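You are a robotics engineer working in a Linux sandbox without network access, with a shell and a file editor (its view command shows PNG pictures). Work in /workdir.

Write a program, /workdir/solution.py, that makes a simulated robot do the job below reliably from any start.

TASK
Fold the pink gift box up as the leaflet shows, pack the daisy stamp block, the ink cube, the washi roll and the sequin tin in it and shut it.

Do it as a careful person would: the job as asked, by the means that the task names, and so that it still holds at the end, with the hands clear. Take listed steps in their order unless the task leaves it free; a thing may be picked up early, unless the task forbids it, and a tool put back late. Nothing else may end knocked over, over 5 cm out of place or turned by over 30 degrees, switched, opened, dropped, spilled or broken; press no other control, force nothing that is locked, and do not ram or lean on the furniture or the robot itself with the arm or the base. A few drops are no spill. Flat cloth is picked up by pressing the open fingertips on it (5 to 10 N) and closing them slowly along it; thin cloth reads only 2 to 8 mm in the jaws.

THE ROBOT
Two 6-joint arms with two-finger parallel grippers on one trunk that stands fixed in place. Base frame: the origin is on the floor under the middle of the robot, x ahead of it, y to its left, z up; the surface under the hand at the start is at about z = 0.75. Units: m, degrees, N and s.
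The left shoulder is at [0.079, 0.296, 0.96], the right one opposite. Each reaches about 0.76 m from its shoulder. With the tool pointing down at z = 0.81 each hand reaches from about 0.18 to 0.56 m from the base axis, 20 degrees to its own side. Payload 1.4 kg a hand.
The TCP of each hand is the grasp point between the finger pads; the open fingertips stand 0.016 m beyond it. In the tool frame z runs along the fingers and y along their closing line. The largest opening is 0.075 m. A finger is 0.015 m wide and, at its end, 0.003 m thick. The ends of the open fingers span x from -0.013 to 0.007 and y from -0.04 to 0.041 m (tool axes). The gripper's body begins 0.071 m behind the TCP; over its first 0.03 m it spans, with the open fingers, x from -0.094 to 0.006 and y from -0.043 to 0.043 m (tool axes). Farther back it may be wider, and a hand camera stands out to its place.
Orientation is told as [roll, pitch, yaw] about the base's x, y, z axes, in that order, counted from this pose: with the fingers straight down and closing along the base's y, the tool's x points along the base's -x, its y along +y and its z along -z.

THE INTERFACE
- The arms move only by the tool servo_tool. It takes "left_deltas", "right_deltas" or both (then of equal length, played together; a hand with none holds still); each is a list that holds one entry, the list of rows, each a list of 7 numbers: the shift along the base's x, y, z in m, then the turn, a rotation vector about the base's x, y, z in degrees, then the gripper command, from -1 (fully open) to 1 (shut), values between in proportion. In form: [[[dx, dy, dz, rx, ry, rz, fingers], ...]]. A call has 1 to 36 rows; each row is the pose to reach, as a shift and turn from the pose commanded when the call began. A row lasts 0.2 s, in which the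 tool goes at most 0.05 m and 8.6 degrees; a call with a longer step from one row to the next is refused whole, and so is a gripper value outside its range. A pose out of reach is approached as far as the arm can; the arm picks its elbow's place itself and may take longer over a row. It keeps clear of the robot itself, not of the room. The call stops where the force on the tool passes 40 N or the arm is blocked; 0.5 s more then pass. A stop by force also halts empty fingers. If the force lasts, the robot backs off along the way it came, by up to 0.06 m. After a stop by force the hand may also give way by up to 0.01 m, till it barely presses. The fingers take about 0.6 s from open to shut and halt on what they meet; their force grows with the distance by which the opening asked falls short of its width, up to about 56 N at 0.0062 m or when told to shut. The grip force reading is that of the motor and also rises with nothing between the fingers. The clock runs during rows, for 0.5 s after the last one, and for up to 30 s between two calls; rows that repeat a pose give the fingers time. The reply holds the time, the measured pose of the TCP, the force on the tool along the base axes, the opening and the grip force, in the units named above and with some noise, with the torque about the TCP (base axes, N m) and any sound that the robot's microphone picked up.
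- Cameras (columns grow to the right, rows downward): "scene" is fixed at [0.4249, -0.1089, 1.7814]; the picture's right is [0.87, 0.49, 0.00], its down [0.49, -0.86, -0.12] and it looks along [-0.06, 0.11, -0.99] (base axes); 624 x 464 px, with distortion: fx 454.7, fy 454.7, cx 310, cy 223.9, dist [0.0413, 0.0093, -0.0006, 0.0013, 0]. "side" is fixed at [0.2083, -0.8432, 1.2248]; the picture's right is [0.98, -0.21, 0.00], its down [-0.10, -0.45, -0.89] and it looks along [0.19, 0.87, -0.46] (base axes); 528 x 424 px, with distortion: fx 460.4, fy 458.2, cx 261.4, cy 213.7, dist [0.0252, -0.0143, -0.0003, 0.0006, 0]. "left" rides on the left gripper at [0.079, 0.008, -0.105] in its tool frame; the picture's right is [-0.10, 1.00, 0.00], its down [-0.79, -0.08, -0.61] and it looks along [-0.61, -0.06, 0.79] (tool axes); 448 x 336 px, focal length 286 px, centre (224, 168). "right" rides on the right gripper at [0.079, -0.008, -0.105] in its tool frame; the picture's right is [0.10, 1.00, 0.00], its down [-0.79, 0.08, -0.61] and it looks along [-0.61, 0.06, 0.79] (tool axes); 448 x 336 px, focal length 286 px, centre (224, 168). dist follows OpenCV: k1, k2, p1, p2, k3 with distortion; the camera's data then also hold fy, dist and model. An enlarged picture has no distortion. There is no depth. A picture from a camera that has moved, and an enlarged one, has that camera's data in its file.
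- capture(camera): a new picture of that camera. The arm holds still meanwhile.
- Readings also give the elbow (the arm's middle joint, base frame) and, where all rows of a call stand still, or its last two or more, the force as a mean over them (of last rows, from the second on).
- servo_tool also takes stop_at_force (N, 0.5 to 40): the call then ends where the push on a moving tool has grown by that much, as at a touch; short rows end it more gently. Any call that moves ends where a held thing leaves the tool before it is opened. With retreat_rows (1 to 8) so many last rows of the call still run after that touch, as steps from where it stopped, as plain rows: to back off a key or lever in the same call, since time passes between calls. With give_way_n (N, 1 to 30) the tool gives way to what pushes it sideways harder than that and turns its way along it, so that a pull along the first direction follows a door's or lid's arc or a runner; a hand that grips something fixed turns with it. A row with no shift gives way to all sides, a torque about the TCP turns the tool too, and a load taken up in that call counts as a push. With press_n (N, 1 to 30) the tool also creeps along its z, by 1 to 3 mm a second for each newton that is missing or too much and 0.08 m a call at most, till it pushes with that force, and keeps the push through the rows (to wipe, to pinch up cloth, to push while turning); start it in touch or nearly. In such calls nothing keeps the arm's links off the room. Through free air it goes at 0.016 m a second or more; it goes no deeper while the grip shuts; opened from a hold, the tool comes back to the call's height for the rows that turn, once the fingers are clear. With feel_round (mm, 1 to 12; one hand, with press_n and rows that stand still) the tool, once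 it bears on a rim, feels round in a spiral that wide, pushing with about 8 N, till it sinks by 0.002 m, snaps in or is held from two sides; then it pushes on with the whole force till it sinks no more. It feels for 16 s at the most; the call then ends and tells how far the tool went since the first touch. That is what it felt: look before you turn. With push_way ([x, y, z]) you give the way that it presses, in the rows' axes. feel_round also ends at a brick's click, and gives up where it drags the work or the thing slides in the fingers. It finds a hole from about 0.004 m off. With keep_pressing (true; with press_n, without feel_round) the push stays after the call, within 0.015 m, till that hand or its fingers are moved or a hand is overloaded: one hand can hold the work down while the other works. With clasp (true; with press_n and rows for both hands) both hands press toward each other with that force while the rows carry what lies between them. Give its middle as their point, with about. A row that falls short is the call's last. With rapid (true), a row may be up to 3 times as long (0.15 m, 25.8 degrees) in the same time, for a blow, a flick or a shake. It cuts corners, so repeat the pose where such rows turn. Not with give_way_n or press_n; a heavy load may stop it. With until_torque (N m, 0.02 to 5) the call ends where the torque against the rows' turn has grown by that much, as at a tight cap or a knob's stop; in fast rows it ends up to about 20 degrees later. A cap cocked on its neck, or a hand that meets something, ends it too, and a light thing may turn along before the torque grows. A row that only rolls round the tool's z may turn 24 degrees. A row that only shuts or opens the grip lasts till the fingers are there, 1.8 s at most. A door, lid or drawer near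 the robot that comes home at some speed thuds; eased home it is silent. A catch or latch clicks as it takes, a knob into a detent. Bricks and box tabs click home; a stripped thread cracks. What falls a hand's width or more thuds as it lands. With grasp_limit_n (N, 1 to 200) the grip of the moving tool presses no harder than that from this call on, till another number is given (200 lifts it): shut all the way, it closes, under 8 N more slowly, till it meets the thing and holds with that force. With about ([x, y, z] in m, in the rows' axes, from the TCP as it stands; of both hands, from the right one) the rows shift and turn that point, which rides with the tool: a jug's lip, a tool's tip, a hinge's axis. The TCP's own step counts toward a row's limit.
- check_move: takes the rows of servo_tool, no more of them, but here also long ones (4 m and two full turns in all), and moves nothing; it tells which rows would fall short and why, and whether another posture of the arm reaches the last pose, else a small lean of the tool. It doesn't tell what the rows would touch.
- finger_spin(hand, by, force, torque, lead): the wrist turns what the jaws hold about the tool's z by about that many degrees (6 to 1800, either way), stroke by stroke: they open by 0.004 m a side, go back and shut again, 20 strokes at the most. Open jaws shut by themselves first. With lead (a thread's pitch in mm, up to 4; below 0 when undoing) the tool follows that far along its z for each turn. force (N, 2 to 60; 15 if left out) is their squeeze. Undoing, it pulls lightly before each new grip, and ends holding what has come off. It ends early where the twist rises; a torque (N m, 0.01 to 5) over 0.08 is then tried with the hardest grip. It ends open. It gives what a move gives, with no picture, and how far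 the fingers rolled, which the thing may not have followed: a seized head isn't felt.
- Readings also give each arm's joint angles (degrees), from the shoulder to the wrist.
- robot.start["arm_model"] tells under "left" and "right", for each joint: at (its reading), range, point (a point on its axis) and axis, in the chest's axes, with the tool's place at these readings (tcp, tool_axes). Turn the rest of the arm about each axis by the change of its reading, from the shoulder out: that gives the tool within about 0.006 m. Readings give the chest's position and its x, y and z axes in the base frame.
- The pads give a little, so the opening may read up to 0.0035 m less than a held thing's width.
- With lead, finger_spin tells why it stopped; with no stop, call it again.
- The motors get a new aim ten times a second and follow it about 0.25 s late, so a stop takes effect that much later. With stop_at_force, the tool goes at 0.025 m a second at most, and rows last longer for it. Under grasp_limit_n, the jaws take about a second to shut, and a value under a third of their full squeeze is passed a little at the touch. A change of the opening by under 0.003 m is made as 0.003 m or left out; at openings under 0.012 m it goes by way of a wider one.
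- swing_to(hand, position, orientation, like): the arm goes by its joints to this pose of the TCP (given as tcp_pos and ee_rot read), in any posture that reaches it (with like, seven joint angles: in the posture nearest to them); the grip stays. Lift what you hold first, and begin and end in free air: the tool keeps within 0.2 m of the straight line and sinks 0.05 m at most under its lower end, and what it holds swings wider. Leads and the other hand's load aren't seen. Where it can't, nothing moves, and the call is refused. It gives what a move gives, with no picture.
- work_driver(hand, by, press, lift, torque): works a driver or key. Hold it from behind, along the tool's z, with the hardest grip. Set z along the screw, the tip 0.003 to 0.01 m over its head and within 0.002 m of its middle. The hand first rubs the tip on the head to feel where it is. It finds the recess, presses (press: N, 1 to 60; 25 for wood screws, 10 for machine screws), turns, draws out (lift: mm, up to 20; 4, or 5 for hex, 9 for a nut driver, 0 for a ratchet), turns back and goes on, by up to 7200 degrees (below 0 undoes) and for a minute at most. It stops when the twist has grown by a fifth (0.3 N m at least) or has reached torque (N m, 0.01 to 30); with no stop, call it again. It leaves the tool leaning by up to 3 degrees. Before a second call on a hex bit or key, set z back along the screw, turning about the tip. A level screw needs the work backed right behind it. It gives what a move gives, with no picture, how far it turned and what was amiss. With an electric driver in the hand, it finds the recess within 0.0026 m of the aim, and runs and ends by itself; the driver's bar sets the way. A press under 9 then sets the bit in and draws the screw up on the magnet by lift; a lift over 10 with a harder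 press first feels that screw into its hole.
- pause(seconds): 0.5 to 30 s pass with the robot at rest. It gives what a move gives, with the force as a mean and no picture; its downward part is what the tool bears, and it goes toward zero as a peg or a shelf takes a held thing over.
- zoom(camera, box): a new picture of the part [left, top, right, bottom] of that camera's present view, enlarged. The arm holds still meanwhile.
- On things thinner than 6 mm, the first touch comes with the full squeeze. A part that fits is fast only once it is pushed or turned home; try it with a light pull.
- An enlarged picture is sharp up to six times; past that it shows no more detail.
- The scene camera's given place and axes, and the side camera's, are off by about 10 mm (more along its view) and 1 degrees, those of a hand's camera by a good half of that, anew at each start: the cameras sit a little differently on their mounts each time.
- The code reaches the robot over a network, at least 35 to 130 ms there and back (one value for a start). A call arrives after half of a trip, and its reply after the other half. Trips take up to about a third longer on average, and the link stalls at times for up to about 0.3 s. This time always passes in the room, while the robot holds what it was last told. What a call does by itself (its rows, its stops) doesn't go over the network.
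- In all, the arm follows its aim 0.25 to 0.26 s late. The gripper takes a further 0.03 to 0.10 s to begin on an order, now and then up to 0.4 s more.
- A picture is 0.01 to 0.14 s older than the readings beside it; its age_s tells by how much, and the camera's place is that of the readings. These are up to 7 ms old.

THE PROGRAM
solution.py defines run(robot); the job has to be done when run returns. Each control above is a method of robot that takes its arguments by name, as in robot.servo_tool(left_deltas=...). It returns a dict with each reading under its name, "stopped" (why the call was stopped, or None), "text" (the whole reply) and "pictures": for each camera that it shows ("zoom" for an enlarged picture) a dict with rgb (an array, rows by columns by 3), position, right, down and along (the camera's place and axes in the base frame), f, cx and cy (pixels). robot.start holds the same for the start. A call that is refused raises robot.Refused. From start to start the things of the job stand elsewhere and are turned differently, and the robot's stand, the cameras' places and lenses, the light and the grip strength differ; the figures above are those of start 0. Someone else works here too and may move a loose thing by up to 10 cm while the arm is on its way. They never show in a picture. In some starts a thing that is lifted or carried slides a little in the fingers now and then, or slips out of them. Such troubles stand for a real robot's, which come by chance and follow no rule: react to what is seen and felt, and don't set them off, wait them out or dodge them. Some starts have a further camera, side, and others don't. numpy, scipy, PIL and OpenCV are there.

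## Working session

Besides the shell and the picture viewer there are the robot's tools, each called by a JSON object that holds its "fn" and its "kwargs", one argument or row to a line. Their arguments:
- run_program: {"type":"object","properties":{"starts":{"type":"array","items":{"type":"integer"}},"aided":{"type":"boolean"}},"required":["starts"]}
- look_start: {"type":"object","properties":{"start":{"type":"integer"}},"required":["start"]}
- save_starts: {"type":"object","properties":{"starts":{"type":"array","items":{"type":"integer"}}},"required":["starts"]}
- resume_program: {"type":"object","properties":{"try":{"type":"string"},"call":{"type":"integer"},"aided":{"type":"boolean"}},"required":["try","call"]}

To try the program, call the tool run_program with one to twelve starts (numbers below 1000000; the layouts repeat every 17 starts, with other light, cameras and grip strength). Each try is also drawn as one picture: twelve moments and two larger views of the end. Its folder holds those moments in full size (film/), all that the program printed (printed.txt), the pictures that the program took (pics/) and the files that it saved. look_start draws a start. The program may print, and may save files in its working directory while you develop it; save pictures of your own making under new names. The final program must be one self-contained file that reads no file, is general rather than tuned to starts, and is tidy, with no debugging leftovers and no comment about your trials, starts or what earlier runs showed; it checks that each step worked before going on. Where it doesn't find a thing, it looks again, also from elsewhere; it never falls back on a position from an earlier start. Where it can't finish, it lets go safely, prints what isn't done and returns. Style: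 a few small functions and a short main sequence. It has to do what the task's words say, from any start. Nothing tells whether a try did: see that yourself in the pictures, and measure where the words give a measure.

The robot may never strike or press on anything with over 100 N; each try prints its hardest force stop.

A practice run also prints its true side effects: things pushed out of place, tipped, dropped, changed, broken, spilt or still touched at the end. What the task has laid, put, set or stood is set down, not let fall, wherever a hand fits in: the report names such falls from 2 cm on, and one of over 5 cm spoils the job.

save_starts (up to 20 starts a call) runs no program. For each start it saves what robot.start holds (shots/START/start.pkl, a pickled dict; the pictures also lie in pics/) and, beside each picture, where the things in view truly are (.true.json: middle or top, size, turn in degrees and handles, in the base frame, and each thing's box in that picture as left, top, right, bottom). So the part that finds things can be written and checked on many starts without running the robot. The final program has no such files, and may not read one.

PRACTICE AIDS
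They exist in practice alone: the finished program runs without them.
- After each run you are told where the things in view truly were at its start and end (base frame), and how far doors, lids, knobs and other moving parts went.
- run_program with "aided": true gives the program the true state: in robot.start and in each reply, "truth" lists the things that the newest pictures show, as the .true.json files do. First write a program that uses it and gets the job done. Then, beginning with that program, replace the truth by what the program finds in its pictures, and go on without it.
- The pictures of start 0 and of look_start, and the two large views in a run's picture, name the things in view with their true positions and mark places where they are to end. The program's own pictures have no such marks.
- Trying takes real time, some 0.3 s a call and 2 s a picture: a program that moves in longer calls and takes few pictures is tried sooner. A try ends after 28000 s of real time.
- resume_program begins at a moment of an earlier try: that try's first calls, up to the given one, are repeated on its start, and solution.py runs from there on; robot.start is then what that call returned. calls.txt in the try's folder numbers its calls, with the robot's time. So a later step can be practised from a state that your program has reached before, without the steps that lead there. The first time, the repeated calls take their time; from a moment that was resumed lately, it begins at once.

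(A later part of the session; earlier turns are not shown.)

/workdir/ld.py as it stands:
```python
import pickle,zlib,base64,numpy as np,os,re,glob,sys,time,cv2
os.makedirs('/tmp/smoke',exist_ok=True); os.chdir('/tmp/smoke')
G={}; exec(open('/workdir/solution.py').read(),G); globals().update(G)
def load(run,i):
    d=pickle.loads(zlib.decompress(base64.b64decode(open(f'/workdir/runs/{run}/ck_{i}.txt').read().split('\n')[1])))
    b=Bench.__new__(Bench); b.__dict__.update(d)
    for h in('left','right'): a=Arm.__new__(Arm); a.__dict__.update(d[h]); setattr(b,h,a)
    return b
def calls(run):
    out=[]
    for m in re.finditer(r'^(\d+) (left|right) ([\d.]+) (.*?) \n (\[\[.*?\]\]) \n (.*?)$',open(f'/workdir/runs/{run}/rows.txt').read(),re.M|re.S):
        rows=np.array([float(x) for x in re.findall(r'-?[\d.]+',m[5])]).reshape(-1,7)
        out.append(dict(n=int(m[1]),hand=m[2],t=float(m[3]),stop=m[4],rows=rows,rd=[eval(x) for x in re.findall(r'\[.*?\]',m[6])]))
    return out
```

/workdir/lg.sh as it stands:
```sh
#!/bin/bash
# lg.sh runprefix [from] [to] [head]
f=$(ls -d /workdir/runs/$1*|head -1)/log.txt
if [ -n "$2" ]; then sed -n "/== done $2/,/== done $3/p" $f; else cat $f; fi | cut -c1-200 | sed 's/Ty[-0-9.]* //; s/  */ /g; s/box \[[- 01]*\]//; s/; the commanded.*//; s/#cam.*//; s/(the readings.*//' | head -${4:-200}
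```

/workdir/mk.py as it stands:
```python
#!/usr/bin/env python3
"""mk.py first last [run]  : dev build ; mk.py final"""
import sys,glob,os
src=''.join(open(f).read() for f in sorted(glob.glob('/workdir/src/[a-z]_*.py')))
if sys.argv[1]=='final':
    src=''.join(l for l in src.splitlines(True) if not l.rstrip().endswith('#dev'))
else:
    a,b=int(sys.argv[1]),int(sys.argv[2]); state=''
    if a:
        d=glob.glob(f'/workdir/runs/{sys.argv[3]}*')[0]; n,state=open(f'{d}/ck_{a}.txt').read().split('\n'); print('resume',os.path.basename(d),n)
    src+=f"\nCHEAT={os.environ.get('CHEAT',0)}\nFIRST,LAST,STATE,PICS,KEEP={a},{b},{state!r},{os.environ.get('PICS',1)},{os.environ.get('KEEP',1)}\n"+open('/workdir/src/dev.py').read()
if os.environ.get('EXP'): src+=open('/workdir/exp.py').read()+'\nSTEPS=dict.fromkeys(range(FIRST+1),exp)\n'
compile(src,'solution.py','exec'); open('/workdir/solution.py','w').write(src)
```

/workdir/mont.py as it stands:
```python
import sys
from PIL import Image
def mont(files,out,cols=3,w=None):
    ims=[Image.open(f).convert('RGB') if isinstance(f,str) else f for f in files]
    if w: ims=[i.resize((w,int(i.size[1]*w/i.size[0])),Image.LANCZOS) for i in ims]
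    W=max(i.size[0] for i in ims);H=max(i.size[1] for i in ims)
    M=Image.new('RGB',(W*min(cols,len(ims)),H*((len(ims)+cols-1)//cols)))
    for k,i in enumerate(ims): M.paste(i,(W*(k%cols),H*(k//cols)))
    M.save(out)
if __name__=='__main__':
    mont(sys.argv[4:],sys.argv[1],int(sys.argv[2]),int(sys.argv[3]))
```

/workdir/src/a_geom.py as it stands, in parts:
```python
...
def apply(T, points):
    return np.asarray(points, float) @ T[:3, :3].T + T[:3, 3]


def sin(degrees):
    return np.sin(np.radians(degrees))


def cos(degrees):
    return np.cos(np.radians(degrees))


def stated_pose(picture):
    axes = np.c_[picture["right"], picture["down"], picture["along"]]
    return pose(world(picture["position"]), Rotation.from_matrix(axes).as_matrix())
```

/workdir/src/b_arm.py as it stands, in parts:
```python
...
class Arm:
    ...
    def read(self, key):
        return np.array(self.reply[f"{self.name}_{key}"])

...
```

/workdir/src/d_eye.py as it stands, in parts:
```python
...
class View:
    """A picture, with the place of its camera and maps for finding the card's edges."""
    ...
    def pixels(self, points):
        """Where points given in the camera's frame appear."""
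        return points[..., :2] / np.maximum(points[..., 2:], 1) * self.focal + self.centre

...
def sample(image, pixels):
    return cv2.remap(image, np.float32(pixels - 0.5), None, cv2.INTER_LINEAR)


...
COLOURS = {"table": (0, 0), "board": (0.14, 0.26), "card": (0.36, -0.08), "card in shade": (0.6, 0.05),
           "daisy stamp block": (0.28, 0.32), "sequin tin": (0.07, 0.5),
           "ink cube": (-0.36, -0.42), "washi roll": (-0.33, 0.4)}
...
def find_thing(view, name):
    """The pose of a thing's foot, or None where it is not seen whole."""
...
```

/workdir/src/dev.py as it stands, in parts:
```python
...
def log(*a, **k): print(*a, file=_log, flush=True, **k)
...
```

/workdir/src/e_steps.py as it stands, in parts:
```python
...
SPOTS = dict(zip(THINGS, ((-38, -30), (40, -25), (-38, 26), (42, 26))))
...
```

```bash
cd /workdir && for s in 0 1 5 8 2 6; do echo "--- $s"; ./lg.sh 093_start$s 6 7 40; done
```

```text
--- 0
== done 6 pack_things call 594 sim 1353 real 1594
 elsewhere? [ -0.6 -33.3 0. 0. 0. 0. ]
 look#37 [ 385. -155.] -1.1 sc 281 off [-1 1 0 -1 0] back 32(32.6) 
hold l [-2 80 41] e [ -5 -2 -13] F [ 1 -3 15] o40/2 box [-1 19 1 2 0] back:31 inner:92 top:87
30.0 r [ 1 -39 137] e [ 1 -1 0] F [ 1 -2 0] o0/14 box [-3 23 12 0 7] back:90 lid:10
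60.0 r [ -1 2 101] e [-1 3 -1] F [ 0 -2 2] o0/14 box [-1 22 0 1 0] lid:55
TEXT ['stopped in row 4 (left hand): the held thing left the tool
horn l [-1 75 39] e [-1 4 -6] F [-4 9 8] o33/7 box [ 5 7 10 3 7] flap:66 lid:63
70 r [ 7 1 96] e [ 7 -6 11] F [ -4 -13 15] o0/14 box [8 7 7 4 4] flap:59
TEXT ['stopped in row 4 (left hand): the held thing left the tool
levered l [-3 86 30] e [ -3 11 -12] F [ 0 3 -1] o18/1 box [ 8 17 0 7 0] flap:104 lid:67
76 r [ 6 15 84] e [6 5 8] F [ 0 -1 5] o0/14 box [ 7 16 0 7 0] back:88 flap:102 lid:74
84 r [ 4 15 65] e [4 2 3] F [0 0 4] o0/14 box [ 4 13 2 5 1] back:87 flap:110 lid:88
pressed r [ 1 11 53] e [ 1 -3 1] F [-1 -2 9] o0/15 box [ 3 13 0 5 0] back:88 flap:86 lid:94 nbe:90 ns:90
 elsewhere? [-17.1 191.3 0. 0. 0. 8. ]
 look#38 [ 390. -144.] 4.8 sc 332 off [-2 1 0 -1 0] lid 92(94.4) back 88(87.9) flap 86(?) 
== done 7 shut_lid call 657 sim 1491 real 1803
--- 1
== done 6 pack_things call 592 sim 1381 real 1592
 look#37 [ 373. -151.] -1.4 sc 273 off [-1 1 0 0 0] back 31(32.8) 
hold l [ 3 80 59] e [ 0 -4 4] F [ 1 -1 20] o41/7  inner:94 top:85
30 r [ 1 -39 137] e [1 0 0] F [ 2 -3 1] o0/12  back:90 inner:89 lid:30 top:90
60 r [ 0 -1 100] e [ 0 -1 -2] F [ 0 -2 2] o0/12  lid:61
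horn l [-1 70 46] e [-1 -1 1] F [-2 1 3] o35/0  
70 r [ 0 5 91] e [ 0 -2 5] F [-3 -6 10] o0/12 box [0 2 0 0 0] lid:67
TEXT ['stopped in row 4 (left hand): the held thing left the tool
levered l [ 0 81 41] e [0 6 0] F [-2 3 0] o18/0 box [5 7 0 1 0] flap:98 lid:69 top:91
76 r [ 5 10 82] e [5 0 6] F [-1 -3 7] o0/11 box [5 7 0 1 0] back:88 lid:74
84 r [ 5 12 63] e [ 5 -1 1] F [-1 -2 4] o0/12 box [5 7 0 1 0] back:87 flap:110 lid:88
pressed r [ 3 13 52] e [ 3 -1 0] F [ 1 -1 7] o0/11 box [4 8 0 1 0] flap:85 lid:95 ns:90
 elsewhere? [123.2 170.8 0. 0. 0. -32. ]
 look#38 [ 378. -144.] -0.5 sc 262 off [-1 1 0 0 0] lid 91(94.8) back 88(87.5) flap 90(?) 
WRONG lid
== done 7 shut_lid call 653 sim 1518 real 1778
--- 5
== done 6 pack_things call 567 sim 1287 real 1467
 look#37 [ 409. -159.] -0.7 sc 377 off [-2 -1 0 1 0] back 33(33.0) 
hold l [ 1 77 62] e [-2 -5 5] F [ 1 0 18] o41/6 box [ 0 -4 0 0 0] 
30.0 r [ -2 -39 135] e [-2 -1 -2] F [ 1 -2 1] o0/31 box [ 0 -4 1 0 0] back:90 lid:31
60.0 r [ -1 0 102] e [-1 1 1] F [ 1 -2 2] o0/31 box [ 0 -4 1 0 0] lid:61
horn l [ 4 70 53] e [ 4 -1 8] F [-1 1 3] o34/0 box [ 0 -4 0 0 0] 
70 r [-1 7 90] e [-1 0 4] F [-2 -2 8] o0/30 box [ 0 -4 0 0 0] lid:68
levered l [ 5 75 45] e [5 0 3] F [-1 2 0] o19/0 box [3 1 0 0 0] back:89 flap:96 inner:97 lid:72 top:82
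76 r [ 2 12 81] e [2 2 6] F [-1 -1 6] o0/31 box [3 1 0 0 0] back:90 flap:102 lid:73
84 r [ 2 11 64] e [ 2 -2 1] F [ 0 -1 6] o0/31 box [3 1 0 0 0] back:87 flap:108 lid:88
pressed r [ 0 14 51] e [ 0 1 -1] F [-1 -1 5] o0/30 box [0 6 0 2 0] flap:85 lid:95 ns:90
 elsewhere? [-100.8 162.9 0. 0. 0. 28. ]
 look#38 [ 409. -154.] 0.9 sc 262 off [1 1 0 0 0] lid 91(94.8) back 88(87.5) flap 86(?) 
WRONG lid
== done 7 shut_lid call 621 sim 1410 real 1643
--- 8
== done 6 pack_things call 783 sim 1656 real 1886
 look#49 [ 361. -157.] 0.0 sc 294 off [ 0 1 0 -1 0] back 32(33.1) 
hold l [ 1 75 52] e [-2 -6 -1] F [ 2 -4 14] o41/7 box [-1 4 1 -1 0] inner:97 top:82
30 r [ 0 -38 138] e [0 1 1] F [ 3 -2 0] o0/12 box [-2 12 1 -1 0] back:90 inner:92 lid:24 top:87
60 r [ -1 0 101] e [-1 1 -1] F [1 0 3] o0/12 box [-2 12 0 -1 0] lid:57
horn l [ 3 74 44] e [ 3 3 -1] F [-1 4 2] o33/1 box [-1 6 0 -1 0] lid:60
70 r [ 1 3 90] e [ 1 -3 4] F [-3 -6 8] o0/12 box [-1 6 0 -1 0] lid:66
TEXT ['stopped in row 4 (left hand): the held thing left the tool
levered l [ 1 85 37] e [ 1 10 -4] F [-1 4 0] o18/0 box [ 6 12 0 3 0] flap:101 inner:89 top:90
76 r [ 7 12 80] e [7 2 5] F [ 0 -1 4] o0/12 box [ 6 12 0 3 0] back:88 lid:75
84 r [ 7 13 62] e [7 0 0] F [ 1 -2 5] o0/12 box [ 5 11 0 3 0] back:87 flap:111 lid:88
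pressed r [ 0 12 51] e [ 0 -1 -1] F [ 0 -3 8] o0/12 box [ 4 12 0 4 0] back:88 flap:86 lid:94 ns:90
 elsewhere? [-17.4 185.4 0. 0. 0. 8. ]
 look#50 [ 366. -148.] 4.0 sc 287 off [0 3 0 0 0] lid 91(94.8) back 89(87.5) flap 90(?) 
WRONG lid
== done 7 shut_lid call 846 sim 1784 real 2088
--- 2
== done 6 pack_things call 737 sim 1619 real 1865
 look#44 [ 388. -154.] -0.1 sc 302 off [-1 0 0 0 0] back 33(32.7) 
hold l [ 3 76 57] e [ 0 -5 4] F [ 2 -3 17] o41/7  inner:93
30 r [ 2 -41 138] e [ 2 -3 1] F [ 2 -3 0] o0/11 box [-2 14 13 0 8] back:90 inner:87 lid:14 top:92
60 r [ 2 0 100] e [ 2 1 -1] F [ 0 -2 2] o0/12 box [ 1 29 11 3 7] lid:55 nbe:90
horn l [-2 79 35] e [ -2 8 -10] F [-2 4 3] o34/3 box [ 4 15 9 4 6] lid:62
70 r [ 1 2 91] e [ 1 -5 5] F [-3 -7 9] o0/11 box [ 6 14 4 4 2] flap:60 lid:64
TEXT ['stopped in row 4 (left hand): the held thing left the tool
TEXT ['stopped in row 4 (left hand): the held thing left the tool
levered l [-3 92 28] e [ -3 17 -14] F [-1 4 -1] o17/0 box [11 24 0 8 0] flap:105
76 r [ 7 12 81] e [7 2 5] F [-1 -1 4] o0/12 box [11 24 0 8 0] lid:70
84 r [ 6 12 66] e [6 0 4] F [ 0 -2 5] o0/12 box [10 22 1 7 0] back:87 flap:108 lid:85 ns:90
pressed r [ 5 15 60] e [5 2 8] F [-1 -2 11] o0/11 box [10 22 0 7 0] back:90 flap:93
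 elsewhere? [100.1 162.3 0. 0. 0. -32. ]
 look#45 [ 398. -134.] 7.5 sc 312 off [0 2 0 0 0] lid 87(?) back 89(87.0) flap 80(?) 
pressed r [-5 17 61] e [-5 3 10] F [-4 -6 15] o0/0 box [0 2 0 0 0] back:90 flap:94
 look#46 [ 403. -126.] 6.2 sc 289 off [-1 0 0 0 0] lid 88(?) back 87(86.9) flap 90(?) 
pressed r [-5 17 61] e [-5 4 9] F [-5 -5 15] o0/13  
 look#47 [ 408. -123.] 6.9 sc 299 off [0 0 0 0 0] lid 89(?) back 87(87.0) flap 80(?) 
FAILED shut_lid Stuck('the lid does not stay shut') 
--- 6
== done 6 pack_things call 718 sim 1575 real 1832
 look#38 [ 353. -155.] -0.6 sc 372 off [0 1 0 0 0] back 33(33.1) 
hold l [ 0 80 41] e [ -4 1 -12] F [-1 -2 18] o39/0 box [-2 23 1 1 0] back:31 inner:98
30 r [ 1 -39 137] e [ 1 -1 0] F [ 1 -2 1] o0/22 box [-3 24 12 0 7] back:90 lid:10
60 r [ -1 1 101] e [-1 1 0] F [-1 -3 2] o0/22 box [-3 23 1 0 0] lid:54
TEXT ['stopped in row 3 (left hand): the held thing left the tool
horn l [ 0 75 37] e [ 0 4 -7] F [-3 10 8] o33/7 box [ 5 11 13 3 8] flap:67 lid:62
MISHAP the lid does not stay shut | the lid is caught ['tuck_flap', 'lower_lid']
 look#39 [ 363. -141.] 2.3 sc 188 off [ 0 -1 0 0 0] lid 30(29.4) back 34(35.4) flap 69(-1.2) 
WRONG flap
hold l [ 2 79 60] e [ 0 -5 4] F [-2 2 21] o41/7 box [ 1 -2 0 0 0] back:36 inner:95 top:84
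30.0 r [ -3 -35 137] e [-3 3 0] F [ 1 -3 -1] o0/27 box [ 1 -2 0 0 0] back:78 flap:-1 lid:50 nfe:91
60.0 r [ -1 0 102] e [-1 0 0] F [0 0 2] o0/27 box [ 1 -2 0 0 0] back:87 lid:65
horn l [ 0 69 48] e [ 0 -2 3] F [-1 2 3] o34/0 box [ 1 -2 0 0 0] nfe:90
70 r [ 0 6 86] e [ 0 -1 1] F [0 0 2] o0/26 box [ 1 -2 0 0 0] back:90 lid:71
levered l [ 2 74 44] e [ 2 -1 2] F [-1 2 1] o18/1  back:86 flap:-52 lid:76
76 r [ 1 9 81] e [ 1 -1 5] F [-2 -4 8] o0/27  back:90 flap:-53 lid:74
84 r [ 2 13 64] e [2 1 2] F [ 0 -1 6] o0/26 box [2 3 0 1 0] back:88 flap:-71 lid:87
pressed r [-1 14 56] e [-1 0 4] F [-2 -2 11] o0/27 box [0 6 0 2 0] flap:-22 lid:92
 look#40 [ 363. -134.] 4.2 sc 270 off [0 2 0 0 0] lid 36(41.7) back 41(37.0) flap 72(-7.2) 
WRONG flap
hold l [ 3 84 41] e [ -3 3 -12] F [-1 -1 17] o40/0 box [ 1 26 0 0 0] back:51 inner:94 top:85
MISHAP the lid does not stay shut | the lid is caught ['swing_lid_over', 'lower_lid']
 look#41 [ 372. -111.] 105.0 sc 111 off [ 20 -8 0 -90 0] lid 60(57.7) back 70(53.1) flap 71(-7.2) 
WRONG place
WRONG back
WRONG flap
FAILED shut_lid Stuck('the lid does not stay shut') 
```

```bash
cd /workdir && for s in 7 0 6; do echo "--- $s"; ./lg.sh 093_start$s 5 6 60 | sed 's/array(//g; s/sc [0-9]* off//' | cut -c1-150; done
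```

```text
--- 7
== done 5 raise_back call 505 sim 1142 real 1319
daisy stamp block [467.6 251.1 11. ] [466.1 252. 0. ] [([450.6, 247.2, 18.5]), 0)]
took l [468 252 13] e [2 0 2] F [-1 0 6] o44/16  flap:70 lid:-0
 look#31 [ 385. -155.] -2.0  [-2 0 0 0 0] 
down l [-41 -28 5] e [-3 2 0] F [0 1 6] o44/15 box [-2 0 0 0 0] back:33
ink cube [476. 172.4 11. ] [475.9 172.8 0. ] [([478.2, 173.7, 18.5]), 0)]
took l [477 173 13] e [1 0 2] F [0 0 5] o34/17 box [-2 0 0 0 0] 
 look#32 [ 384. -155.] -2.0  [-1 0 0 0 0] 
down l [ 35 -24 6] e [-5 1 1] F [-1 2 6] o34/17  
washi roll [379. 243.1 11. ] [380.5 241.9 0. ] [([380.6, 245.5, 18.5]), 0)]
took l [383 241 14] e [3 0 3] F [-1 0 7] o45/16  
 look#33 [ 385. -155.] -2.0  [-2 0 0 0 0] 
down l [-42 26 25] e [-4 0 20] F [-1 3 11] o45/15 box [-2 0 0 0 0] 
NOTE not seen washi roll
NOTE not seen washi roll
NOTE not seen washi roll
NOTE not seen washi roll
FAILED pack_things Stuck('the washi roll was not found') 
--- 0
== done 5 raise_back call 524 sim 1194 real 1412
daisy stamp block [511.5 283.4 11. ] [507. 283.5 0. ] [([513.2, 284. , 18.5]), 0)]
took l [507 283 12] e [0 0 1] F [0 1 4] o45/11 box [-2 1 0 0 0] back:33 flap:69 lid:-0
 look#33 [ 381. -152.] -0.5  [-1 0 0 0 0] 
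down l [-44 -27 4] e [-6 3 -1] F [-1 1 4] o45/11  
ink cube [483.2 208.1 11. ] [481.6 207. 0. ] [([485.2, 208.4, 18.5]), 0)]
took l [483 206 12] e [ 1 -1 1] F [-1 1 4] o34/11  
 look#34 [ 381. -153.] -0.4  [-1 1 0 0 0] 
down l [ 37 -26 7] e [-3 -1 2] F [-1 1 6] o34/11  
washi roll [425.7 315.1 11. ] [425. 311.7 0. ] [([428.6, 314.1, 18.5]), 0)]
took l [431 311 13] e [ 6 -1 2] F [-1 1 4] o45/13  
 look#35 [ 383. -154.] -0.5  [-1 0 0 0 0] 
down l [-42 28 5] e [-4 2 0] F [-1 3 4] o45/14  
sequin tin [398.1 235.8 11. ] [397.6 233. 0. ] [([400.6, 235.5, 17.5]), 0)]
took l [400 233 14] e [3 0 3] F [-2 2 6] o46/9  
 elsewhere? [ 1.5 -38.4 0. 0. 0. 0. ]
 look#36 [ 385. -155.] -0.8  [-1 0 0 -1 0] 
down l [38 28 4] e [-4 2 -1] F [-2 2 3] o46/9  
NOTE not seen sequin tin
NOTE not seen sequin tin
NOTE not seen sequin tin
NOTE not seen sequin tin
NOTE not seen sequin tin
NOTE not seen sequin tin
== done 6 pack_things call 594 sim 1353 real 1594
--- 6
== done 5 raise_back call 617 sim 1336 real 1623
daisy stamp block [330.1 217.7 11. ] [331.2 217.8 0. ] [([329.3, 219.1, 18.5]), 0)]
took l [333 217 14] e [ 2 -1 3] F [ 0 -1 5] o45/9  flap:69 lid:-0
 look#34 [ 355. -151.] -0.7  [ 0 -1 0 0 0] 
down l [-43 -29 7] e [-5 1 2] F [-1 2 4] o45/9  back:33
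NOTE not seen daisy stamp block
NOTE not seen daisy stamp block
ink cube [368.9 287.3 11. ] [370.4 287.1 0. ] [([368.1, 289.2, 18.5]), 0)]
took l [373 286 13] e [ 3 -1 2] F [-1 1 6] o34/14 box [-2 -2 0 0 0] 
 look#35 [ 354. -152.] -0.6  [ 0 -1 0 0 0] 
down l [ 36 -24 8] e [-4 1 3] F [0 1 5] o34/14  
NOTE not seen ink cube
NOTE not seen ink cube
NOTE not seen ink cube
washi roll [407.9 175. 11. ] False [([375.2, 225.3, 18.5]), 0)]
NOTE moved or unseen washi roll True
washi roll [371.3 231.8 11. ] [373.8 230.1 0. ] [([371.2, 232.2, 18.5]), 0)]
took l [376 230 13] e [2 0 2] F [-1 1 6] o45/15  
 look#36 [ 353. -152.] -0.6  [0 0 0 0 0] 
down l [-42 28 8] e [-4 2 3] F [0 1 5] o45/14  
sequin tin [447.8 243.6 11. ] [449.8 243.3 0. ] [([447.2, 245.5, 17.5]), 0)]
took l [452 243 12] e [2 0 1] F [0 0 5] o47/13  
 look#37 [ 352. -153.] -0.4  [ 0 -1 0 0 0] 
down l [38 27 7] e [-4 1 2] F [0 1 5] o47/12  
NOTE not seen sequin tin
NOTE not seen sequin tin
NOTE not seen sequin tin
NOTE not seen daisy stamp block
NOTE not seen daisy stamp block
NOTE not seen daisy stamp block
NOTE not seen ink cube
NOTE not seen ink cube
NOTE not seen ink cube
NOTE not seen sequin tin
NOTE not seen sequin tin
NOTE not seen sequin tin
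== done 6 pack_things call 718 sim 1575 real 1832
```

```bash
cd /workdir && ls runs/093_start7 runs/093_start7/pics | head -30; ls runs/093_start7/pics | tail -40; cat runs/093_start7/printed.txt | tail; cat smoke.py | head -30; cat dry17.py
```

```text
runs/093_start7:
calls.txt
ck_1.txt
ck_2.txt
ck_3.txt
ck_4.txt
ck_5.txt
ck_6.txt
film
film.png
log.txt
look_001.pkl
look_002.pkl
look_003.pkl
look_004.pkl
look_005.pkl
look_006.pkl
look_007.pkl
look_008.pkl
look_009.pkl
look_010.pkl
look_011.pkl
look_012.pkl
look_013.pkl
look_014.pkl
look_015.pkl
look_016.pkl
look_017.pkl
look_018.pkl
look_019.pkl
529_right.json
529_right.png
531_right.json
531_right.png
532_zoom.json
532_zoom.png
554_left.json
554_left.png
557_zoom.json
557_zoom.png
558_zoom.json
558_zoom.png
560_left.json
560_left.png
563_zoom.json
563_zoom.png
571_zoom.json
571_zoom.png
572_zoom.json
572_zoom.png
574_left.json
574_left.png
577_zoom.json
577_zoom.png
585_zoom.json
585_zoom.png
586_zoom.json
586_zoom.png
588_left.json
588_left.png
591_zoom.json
591_zoom.png
599_zoom.json
599_zoom.png
601_left.json
601_left.png
603_left.json
603_left.png
605_left.json
605_left.png
# runs the built solution.py against a stub robot: catches plain Python errors in prepare/look
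import os,pickle,glob,json,numpy as np,cv2,time
os.makedirs('/tmp/smoke',exist_ok=True); os.chdir('/tmp/smoke')
G={}; exec(open('/workdir/solution.py').read(),G)
R='/workdir/runs/086_start4'
def pics(kind):
    for f in sorted(glob.glob(R+'/pics/*.json')):
        if '000_' in f or '.true' in f: continue
        if ('zoom' in f)==(kind=='zoom'):
            p=json.load(open(f)); p['rgb']=cv2.imread(f[:-4]+'png')[...,::-1].copy(); yield p
class Stub:
    class Refused(Exception): pass
    start=pickle.load(open('/workdir/shots/4/start.pkl','rb')); z,c=pics('zoom'),pics('hand')
    def servo_tool(s,**k): return {**s.start,'stopped':None,'text':'','time':0}
    def zoom(s,**k): return {'pictures':{'zoom':next(s.z)}}
    def capture(s,camera): return {'pictures':{camera:next(s.c)}}
G['LAST']=0; G['run'](Stub()); b=G['_B'][0]
v=b.hand_view(b.right); b.place=G['pose']((370,-196,0),b.place[:3,:3]); t=time.time(); b.look('far side',v,v); print(time.time()-t)
for n in ('front','lid','near back ear'): b.look(n)
print(open('log.txt').read()[-1500:])
exec(open('/workdir/dryall.py').read())
import multiprocessing as mp, io, contextlib
def job(i):
    f=io.StringIO()
    with contextlib.redirect_stdout(f): dry_layout(i)
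    L=f.getvalue().splitlines()
    return (L[0] if i in (3,8) else str(i))+' '+'; '.join(l.strip().split('/')[-1] for l in L[1:])
with mp.Pool(2) as p: print(*p.map(job,[int(a) for a in sys.argv[1:]] or range(17)),sep='\n')
```

```bash
cd /workdir && python3 mont.py /tmp/m0.png 3 520 runs/093_start7/pics/{558_zoom,560_left,563_zoom,571_zoom,591_zoom,605_left}.png; python3 mont.py /tmp/m1.png 3 520 $(ls runs/093_start6/pics/*.png | awk -F/ '{split($4,a,"_"); if (a[1]>=690 && a[1]<=718) print}' | tail -6)
```

```text
(no output)
```

View /tmp/m0.png

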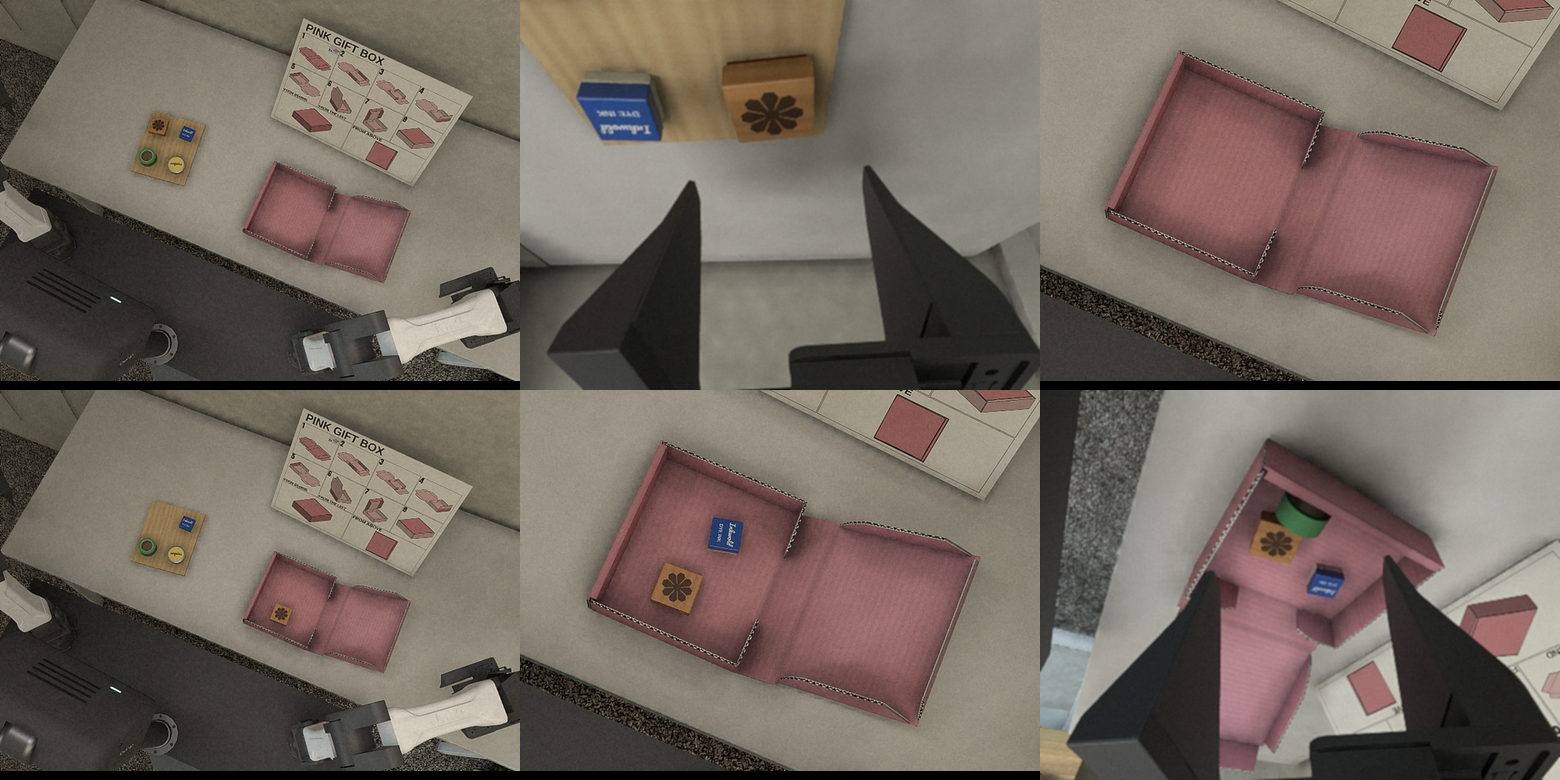

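```bash
cd /workdir && ./mk.py 0 7 && python3 - <<'E'
exec(open('/workdir/ld.py').read())
import json
tiles=[]
for s in (0,1,2,5,6,8):
    run=f'093_start{s}'; b=load(run,7); n=b.robot[0]
    fs=[f for f in sorted(glob.glob(f'/workdir/runs/{run}/pics/*_zoom.json'))]
    ps=[json.load(open(f)) for f in fs]; f0=min(p['f'] for p in ps)
    k=[i for i,p in enumerate(ps) if p['f']<f0*1.01][-1]
    p=ps[k]; p['rgb']=cv2.imread(fs[k][:-4]+'png')[...,::-1].copy()
    p2=ps[k+1]; p2['rgb']=cv2.imread(fs[k+1][:-4]+'png')[...,::-1].copy(); tiles.append(fs[k+1][:-4]+'png')
    for p in (p,p2):
        v=View(p,b.scene_fix@stated_pose(p))
        logs = np.log(cv2.GaussianBlur(np.float32(v.rgb), (0, 0), 0.8) + 8); ratios = logs[..., :2] - logs[..., 1:]
        def commonest(colour):
            lit = ratios[v.clear > 0]
            for spread in (0.12, 0.08, 0.06, 0.04, 0.04):
                colour = np.median([colour, *lit[norm(lit - colour, axis=1) < spread][::20]], axis=0)
            return colour
        ratios-=commonest((0.05,0.09)); g=np.clip(norm(COLOURS["board"]) / norm(commonest(COLOURS["board"])), 0.8, 1.3); ratios*=g
        out=[]
        for name,spot in SPOTS.items():
            r=18 if 'roll' in name else 13
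            pts=apply(b.place,[(spot[0]-4+r*cos(a),spot[1]+2+r*sin(a),22) for a in range(0,360,15)])
            px=v.pixels(apply(inv(v.camera),pts)); c=np.median(sample(ratios,px[None])[0],0)
            T=find_thing(v,name)
            out.append('%s %.2f,%.2f %s'%(name[:4],*c,None if T is None else (inv(b.place)@T)[:2,3].round().astype(int)))
        print(s,p['rgb'].shape[:2],round(g,2),' | '.join(out))
os.system('cd /workdir; python3 mont.py /tmp/m0.png 3 480 '+' '.join(tiles))
E
```

```text
0 (458, 624) 1.09 dais 0.22,0.19 [-37 -24] | ink  -0.16,-0.41 [ 36 -19] | wash 0.29,-0.05 [-40  41] | sequ 0.09,0.42 None
0 (458, 624) 0.97 dais 0.19,0.16 None | ink  -0.17,-0.40 [ 36 -19] | wash 0.28,-0.06 [-40  41] | sequ 0.08,0.41 [36 34]
1 (458, 624) 1.12 dais 0.23,0.19 [-38 -24] | ink  -0.18,-0.41 [ 41 -19] | wash -0.07,0.17 [-39  34] | sequ 0.08,0.43 [41 34]
1 (458, 624) 0.94 dais 0.18,0.14 None | ink  -0.18,-0.36 [ 40 -20] | wash -0.04,0.13 [-39  34] | sequ 0.08,0.39 [42 34]
2 (458, 624) 1.04 dais 0.24,0.21 [-45 -28] | ink  -0.35,-0.56 [ 36 -23] | wash -0.23,0.24 [-41  31] | sequ 0.09,0.46 [38 32]
2 (458, 624) 1.3 dais 0.28,0.21 [-45 -28] | ink  -0.61,-0.79 [ 35 -23] | wash -0.42,0.39 [-41  32] | sequ 0.12,0.62 [37 32]
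5 (458, 624) 1.06 dais 0.22,0.17 [-44 -29] | ink  -0.29,-0.55 [ 35 -23] | wash -0.26,0.25 [-43  30] | sequ 0.09,0.47 [37 25]
5 (458, 624) 0.85 dais 0.16,0.11 None | ink  -0.34,-0.49 [ 35 -23] | wash -0.32,0.27 [-43  30] | sequ 0.07,0.40 [36 25]
6 (458, 624) 1.1 dais 0.39,-0.08 None | ink  0.30,-0.02 None | wash 0.32,-0.05 [-32 105] | sequ 0.38,-0.07 None
6 (458, 624) 1.05 dais 0.38,-0.06 [-13  58] | ink  0.34,-0.03 [55 85] | wash 0.33,-0.05 [-32 105] | sequ 0.37,-0.05 [ 49 125]
8 (458, 624) 1.1 dais 0.21,0.16 None | ink  -0.11,-0.35 [ 38 -17] | wash 0.04,0.10 [-39  35] | sequ 0.09,0.45 [41 33]
8 (458, 624) 1.1 dais 0.20,0.14 [-38 -24] | ink  -0.14,-0.39 [ 37 -18] | wash 0.17,0.06 [-39  35] | sequ 0.09,0.50 [41 33]
```

View /tmp/m0.png

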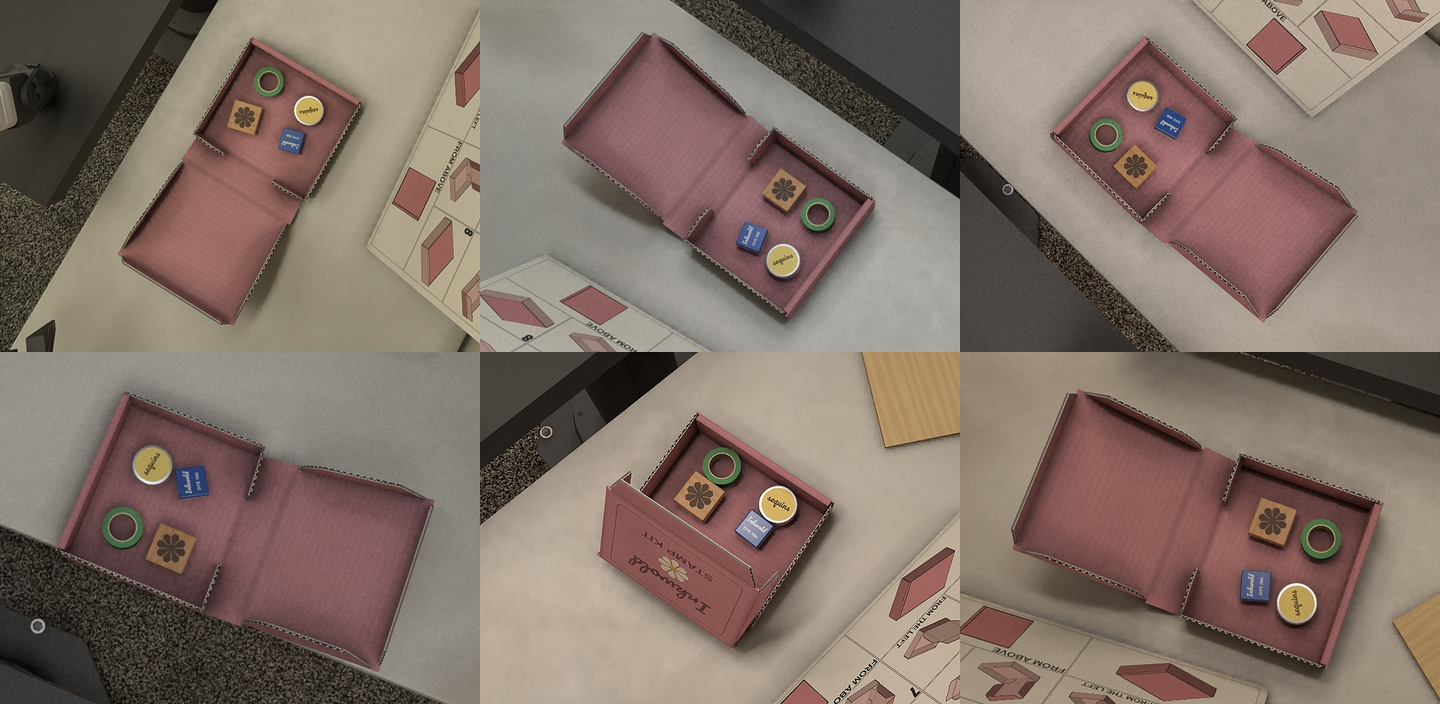

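```bash
cd /workdir && grep -l "took" runs/*/log.txt | while read f; do echo "$f took $(grep -c '^took' $f) slip $(grep -ci 'slipped' $f) moved $(grep -c 'moved or' $f)"; done; grep -h -A12 "^took" runs/077*/log.txt | cut -c1-220 | head -50
```

```text
runs/035_start9/log.txt took 1 slip 0 moved 0
runs/041_start9/log.txt took 1 slip 0 moved 0
runs/042_start9/log.txt took 1 slip 0 moved 0
runs/057_start9/log.txt took 1 slip 0 moved 0
runs/059_start9/log.txt took 1 slip 0 moved 0
runs/063_start9/log.txt took 2 slip 0 moved 0
runs/064_start9/log.txt took 2 slip 0 moved 0
runs/067_start9/log.txt took 2 slip 0 moved 0
runs/069_start9/log.txt took 1 slip 0 moved 0
runs/070_start9/log.txt took 1 slip 0 moved 0
runs/071_start9/log.txt took 1 slip 0 moved 0
runs/072_start9/log.txt took 1 slip 0 moved 0
runs/075_start9/log.txt took 2 slip 0 moved 0
runs/077_start9/log.txt took 5 slip 0 moved 0
runs/078_start9/log.txt took 2 slip 0 moved 0
runs/079_start9/log.txt took 5 slip 0 moved 0
runs/086_start1/log.txt took 5 slip 0 moved 0
runs/086_start13/log.txt took 5 slip 0 moved 0
runs/091_start13/log.txt took 4 slip 0 moved 0
runs/091_start15/log.txt took 2 slip 0 moved 0
runs/091_start4/log.txt took 4 slip 0 moved 0
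runs/091_start9/log.txt took 4 slip 0 moved 0
runs/093_start0/log.txt took 4 slip 0 moved 0
runs/093_start1/log.txt took 4 slip 0 moved 0
runs/093_start2/log.txt took 4 slip 0 moved 0
runs/093_start5/log.txt took 4 slip 0 moved 0
runs/093_start6/log.txt took 4 slip 0 moved 1
runs/093_start7/log.txt took 3 slip 0 moved 0
runs/093_start8/log.txt took 4 slip 0 moved 0
took l [484 194  10] e [-2  1 -3] F [-1  1  3] Ty0.1 o45/12 box [0 0 0 0 0] fs:89 fw:97 flap:70 front:90 inner:97 nbe:87 nw:96 top:82
TEXT ['stopped in row 6 (left hand): the held thing left the tool; the commanded pose is now the measured one']
daisy stamp block [487.3 194.2  13. ] [482.2 192.9   0. ] [array([485.6, 197.2,  18.5])]
took l [482 193  12] e [ 0  0 -1] F [0 1 3] Ty0.1 o45/14 box [0 0 0 0 0] 
down l [-50 -24   7] e [-5  4  0] F [0 1 8] Ty0.1 o45/13 box [0 0 0 0 0] back:30 fbe:87 ns:90
ink cube [486.2 115.7  13. ] [481.5 114.3   0. ] [array([486.3, 117.2,  18.5])]
took l [483 113  12] e [ 2 -1 -1] F [-1  0  0] Ty0.0 o34/14 box [0 0 0 0 0] 
down l [ 27 -18   6] e [-6  4 -1] F [0 2 6] Ty0.1 o34/14 box [0 0 0 0 0] 
washi roll [398.8 200.   13. ] [400.4 196.3   0. ] [array([398.6, 199.5,  18.5])]
took l [400 196  11] e [ 0  0 -2] F [-2  0  1] Ty0.0 o45/12 box [0 0 0 0 0] 
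TEXT ['stopped in row 13 (left hand): the held thing left the tool; the commanded pose is now the measured one']
washi roll [379.1  49.   13. ] [372.5  54.1   0. ] [array([377. ,  51.6,  10.5])]
took l [369  58   2] e [ -4   4 -11] F [0 0 1] Ty0.0 o0/0 box [0 0 0 0 0] 
FAILED exp Stuck('the washi roll was not found') 
```

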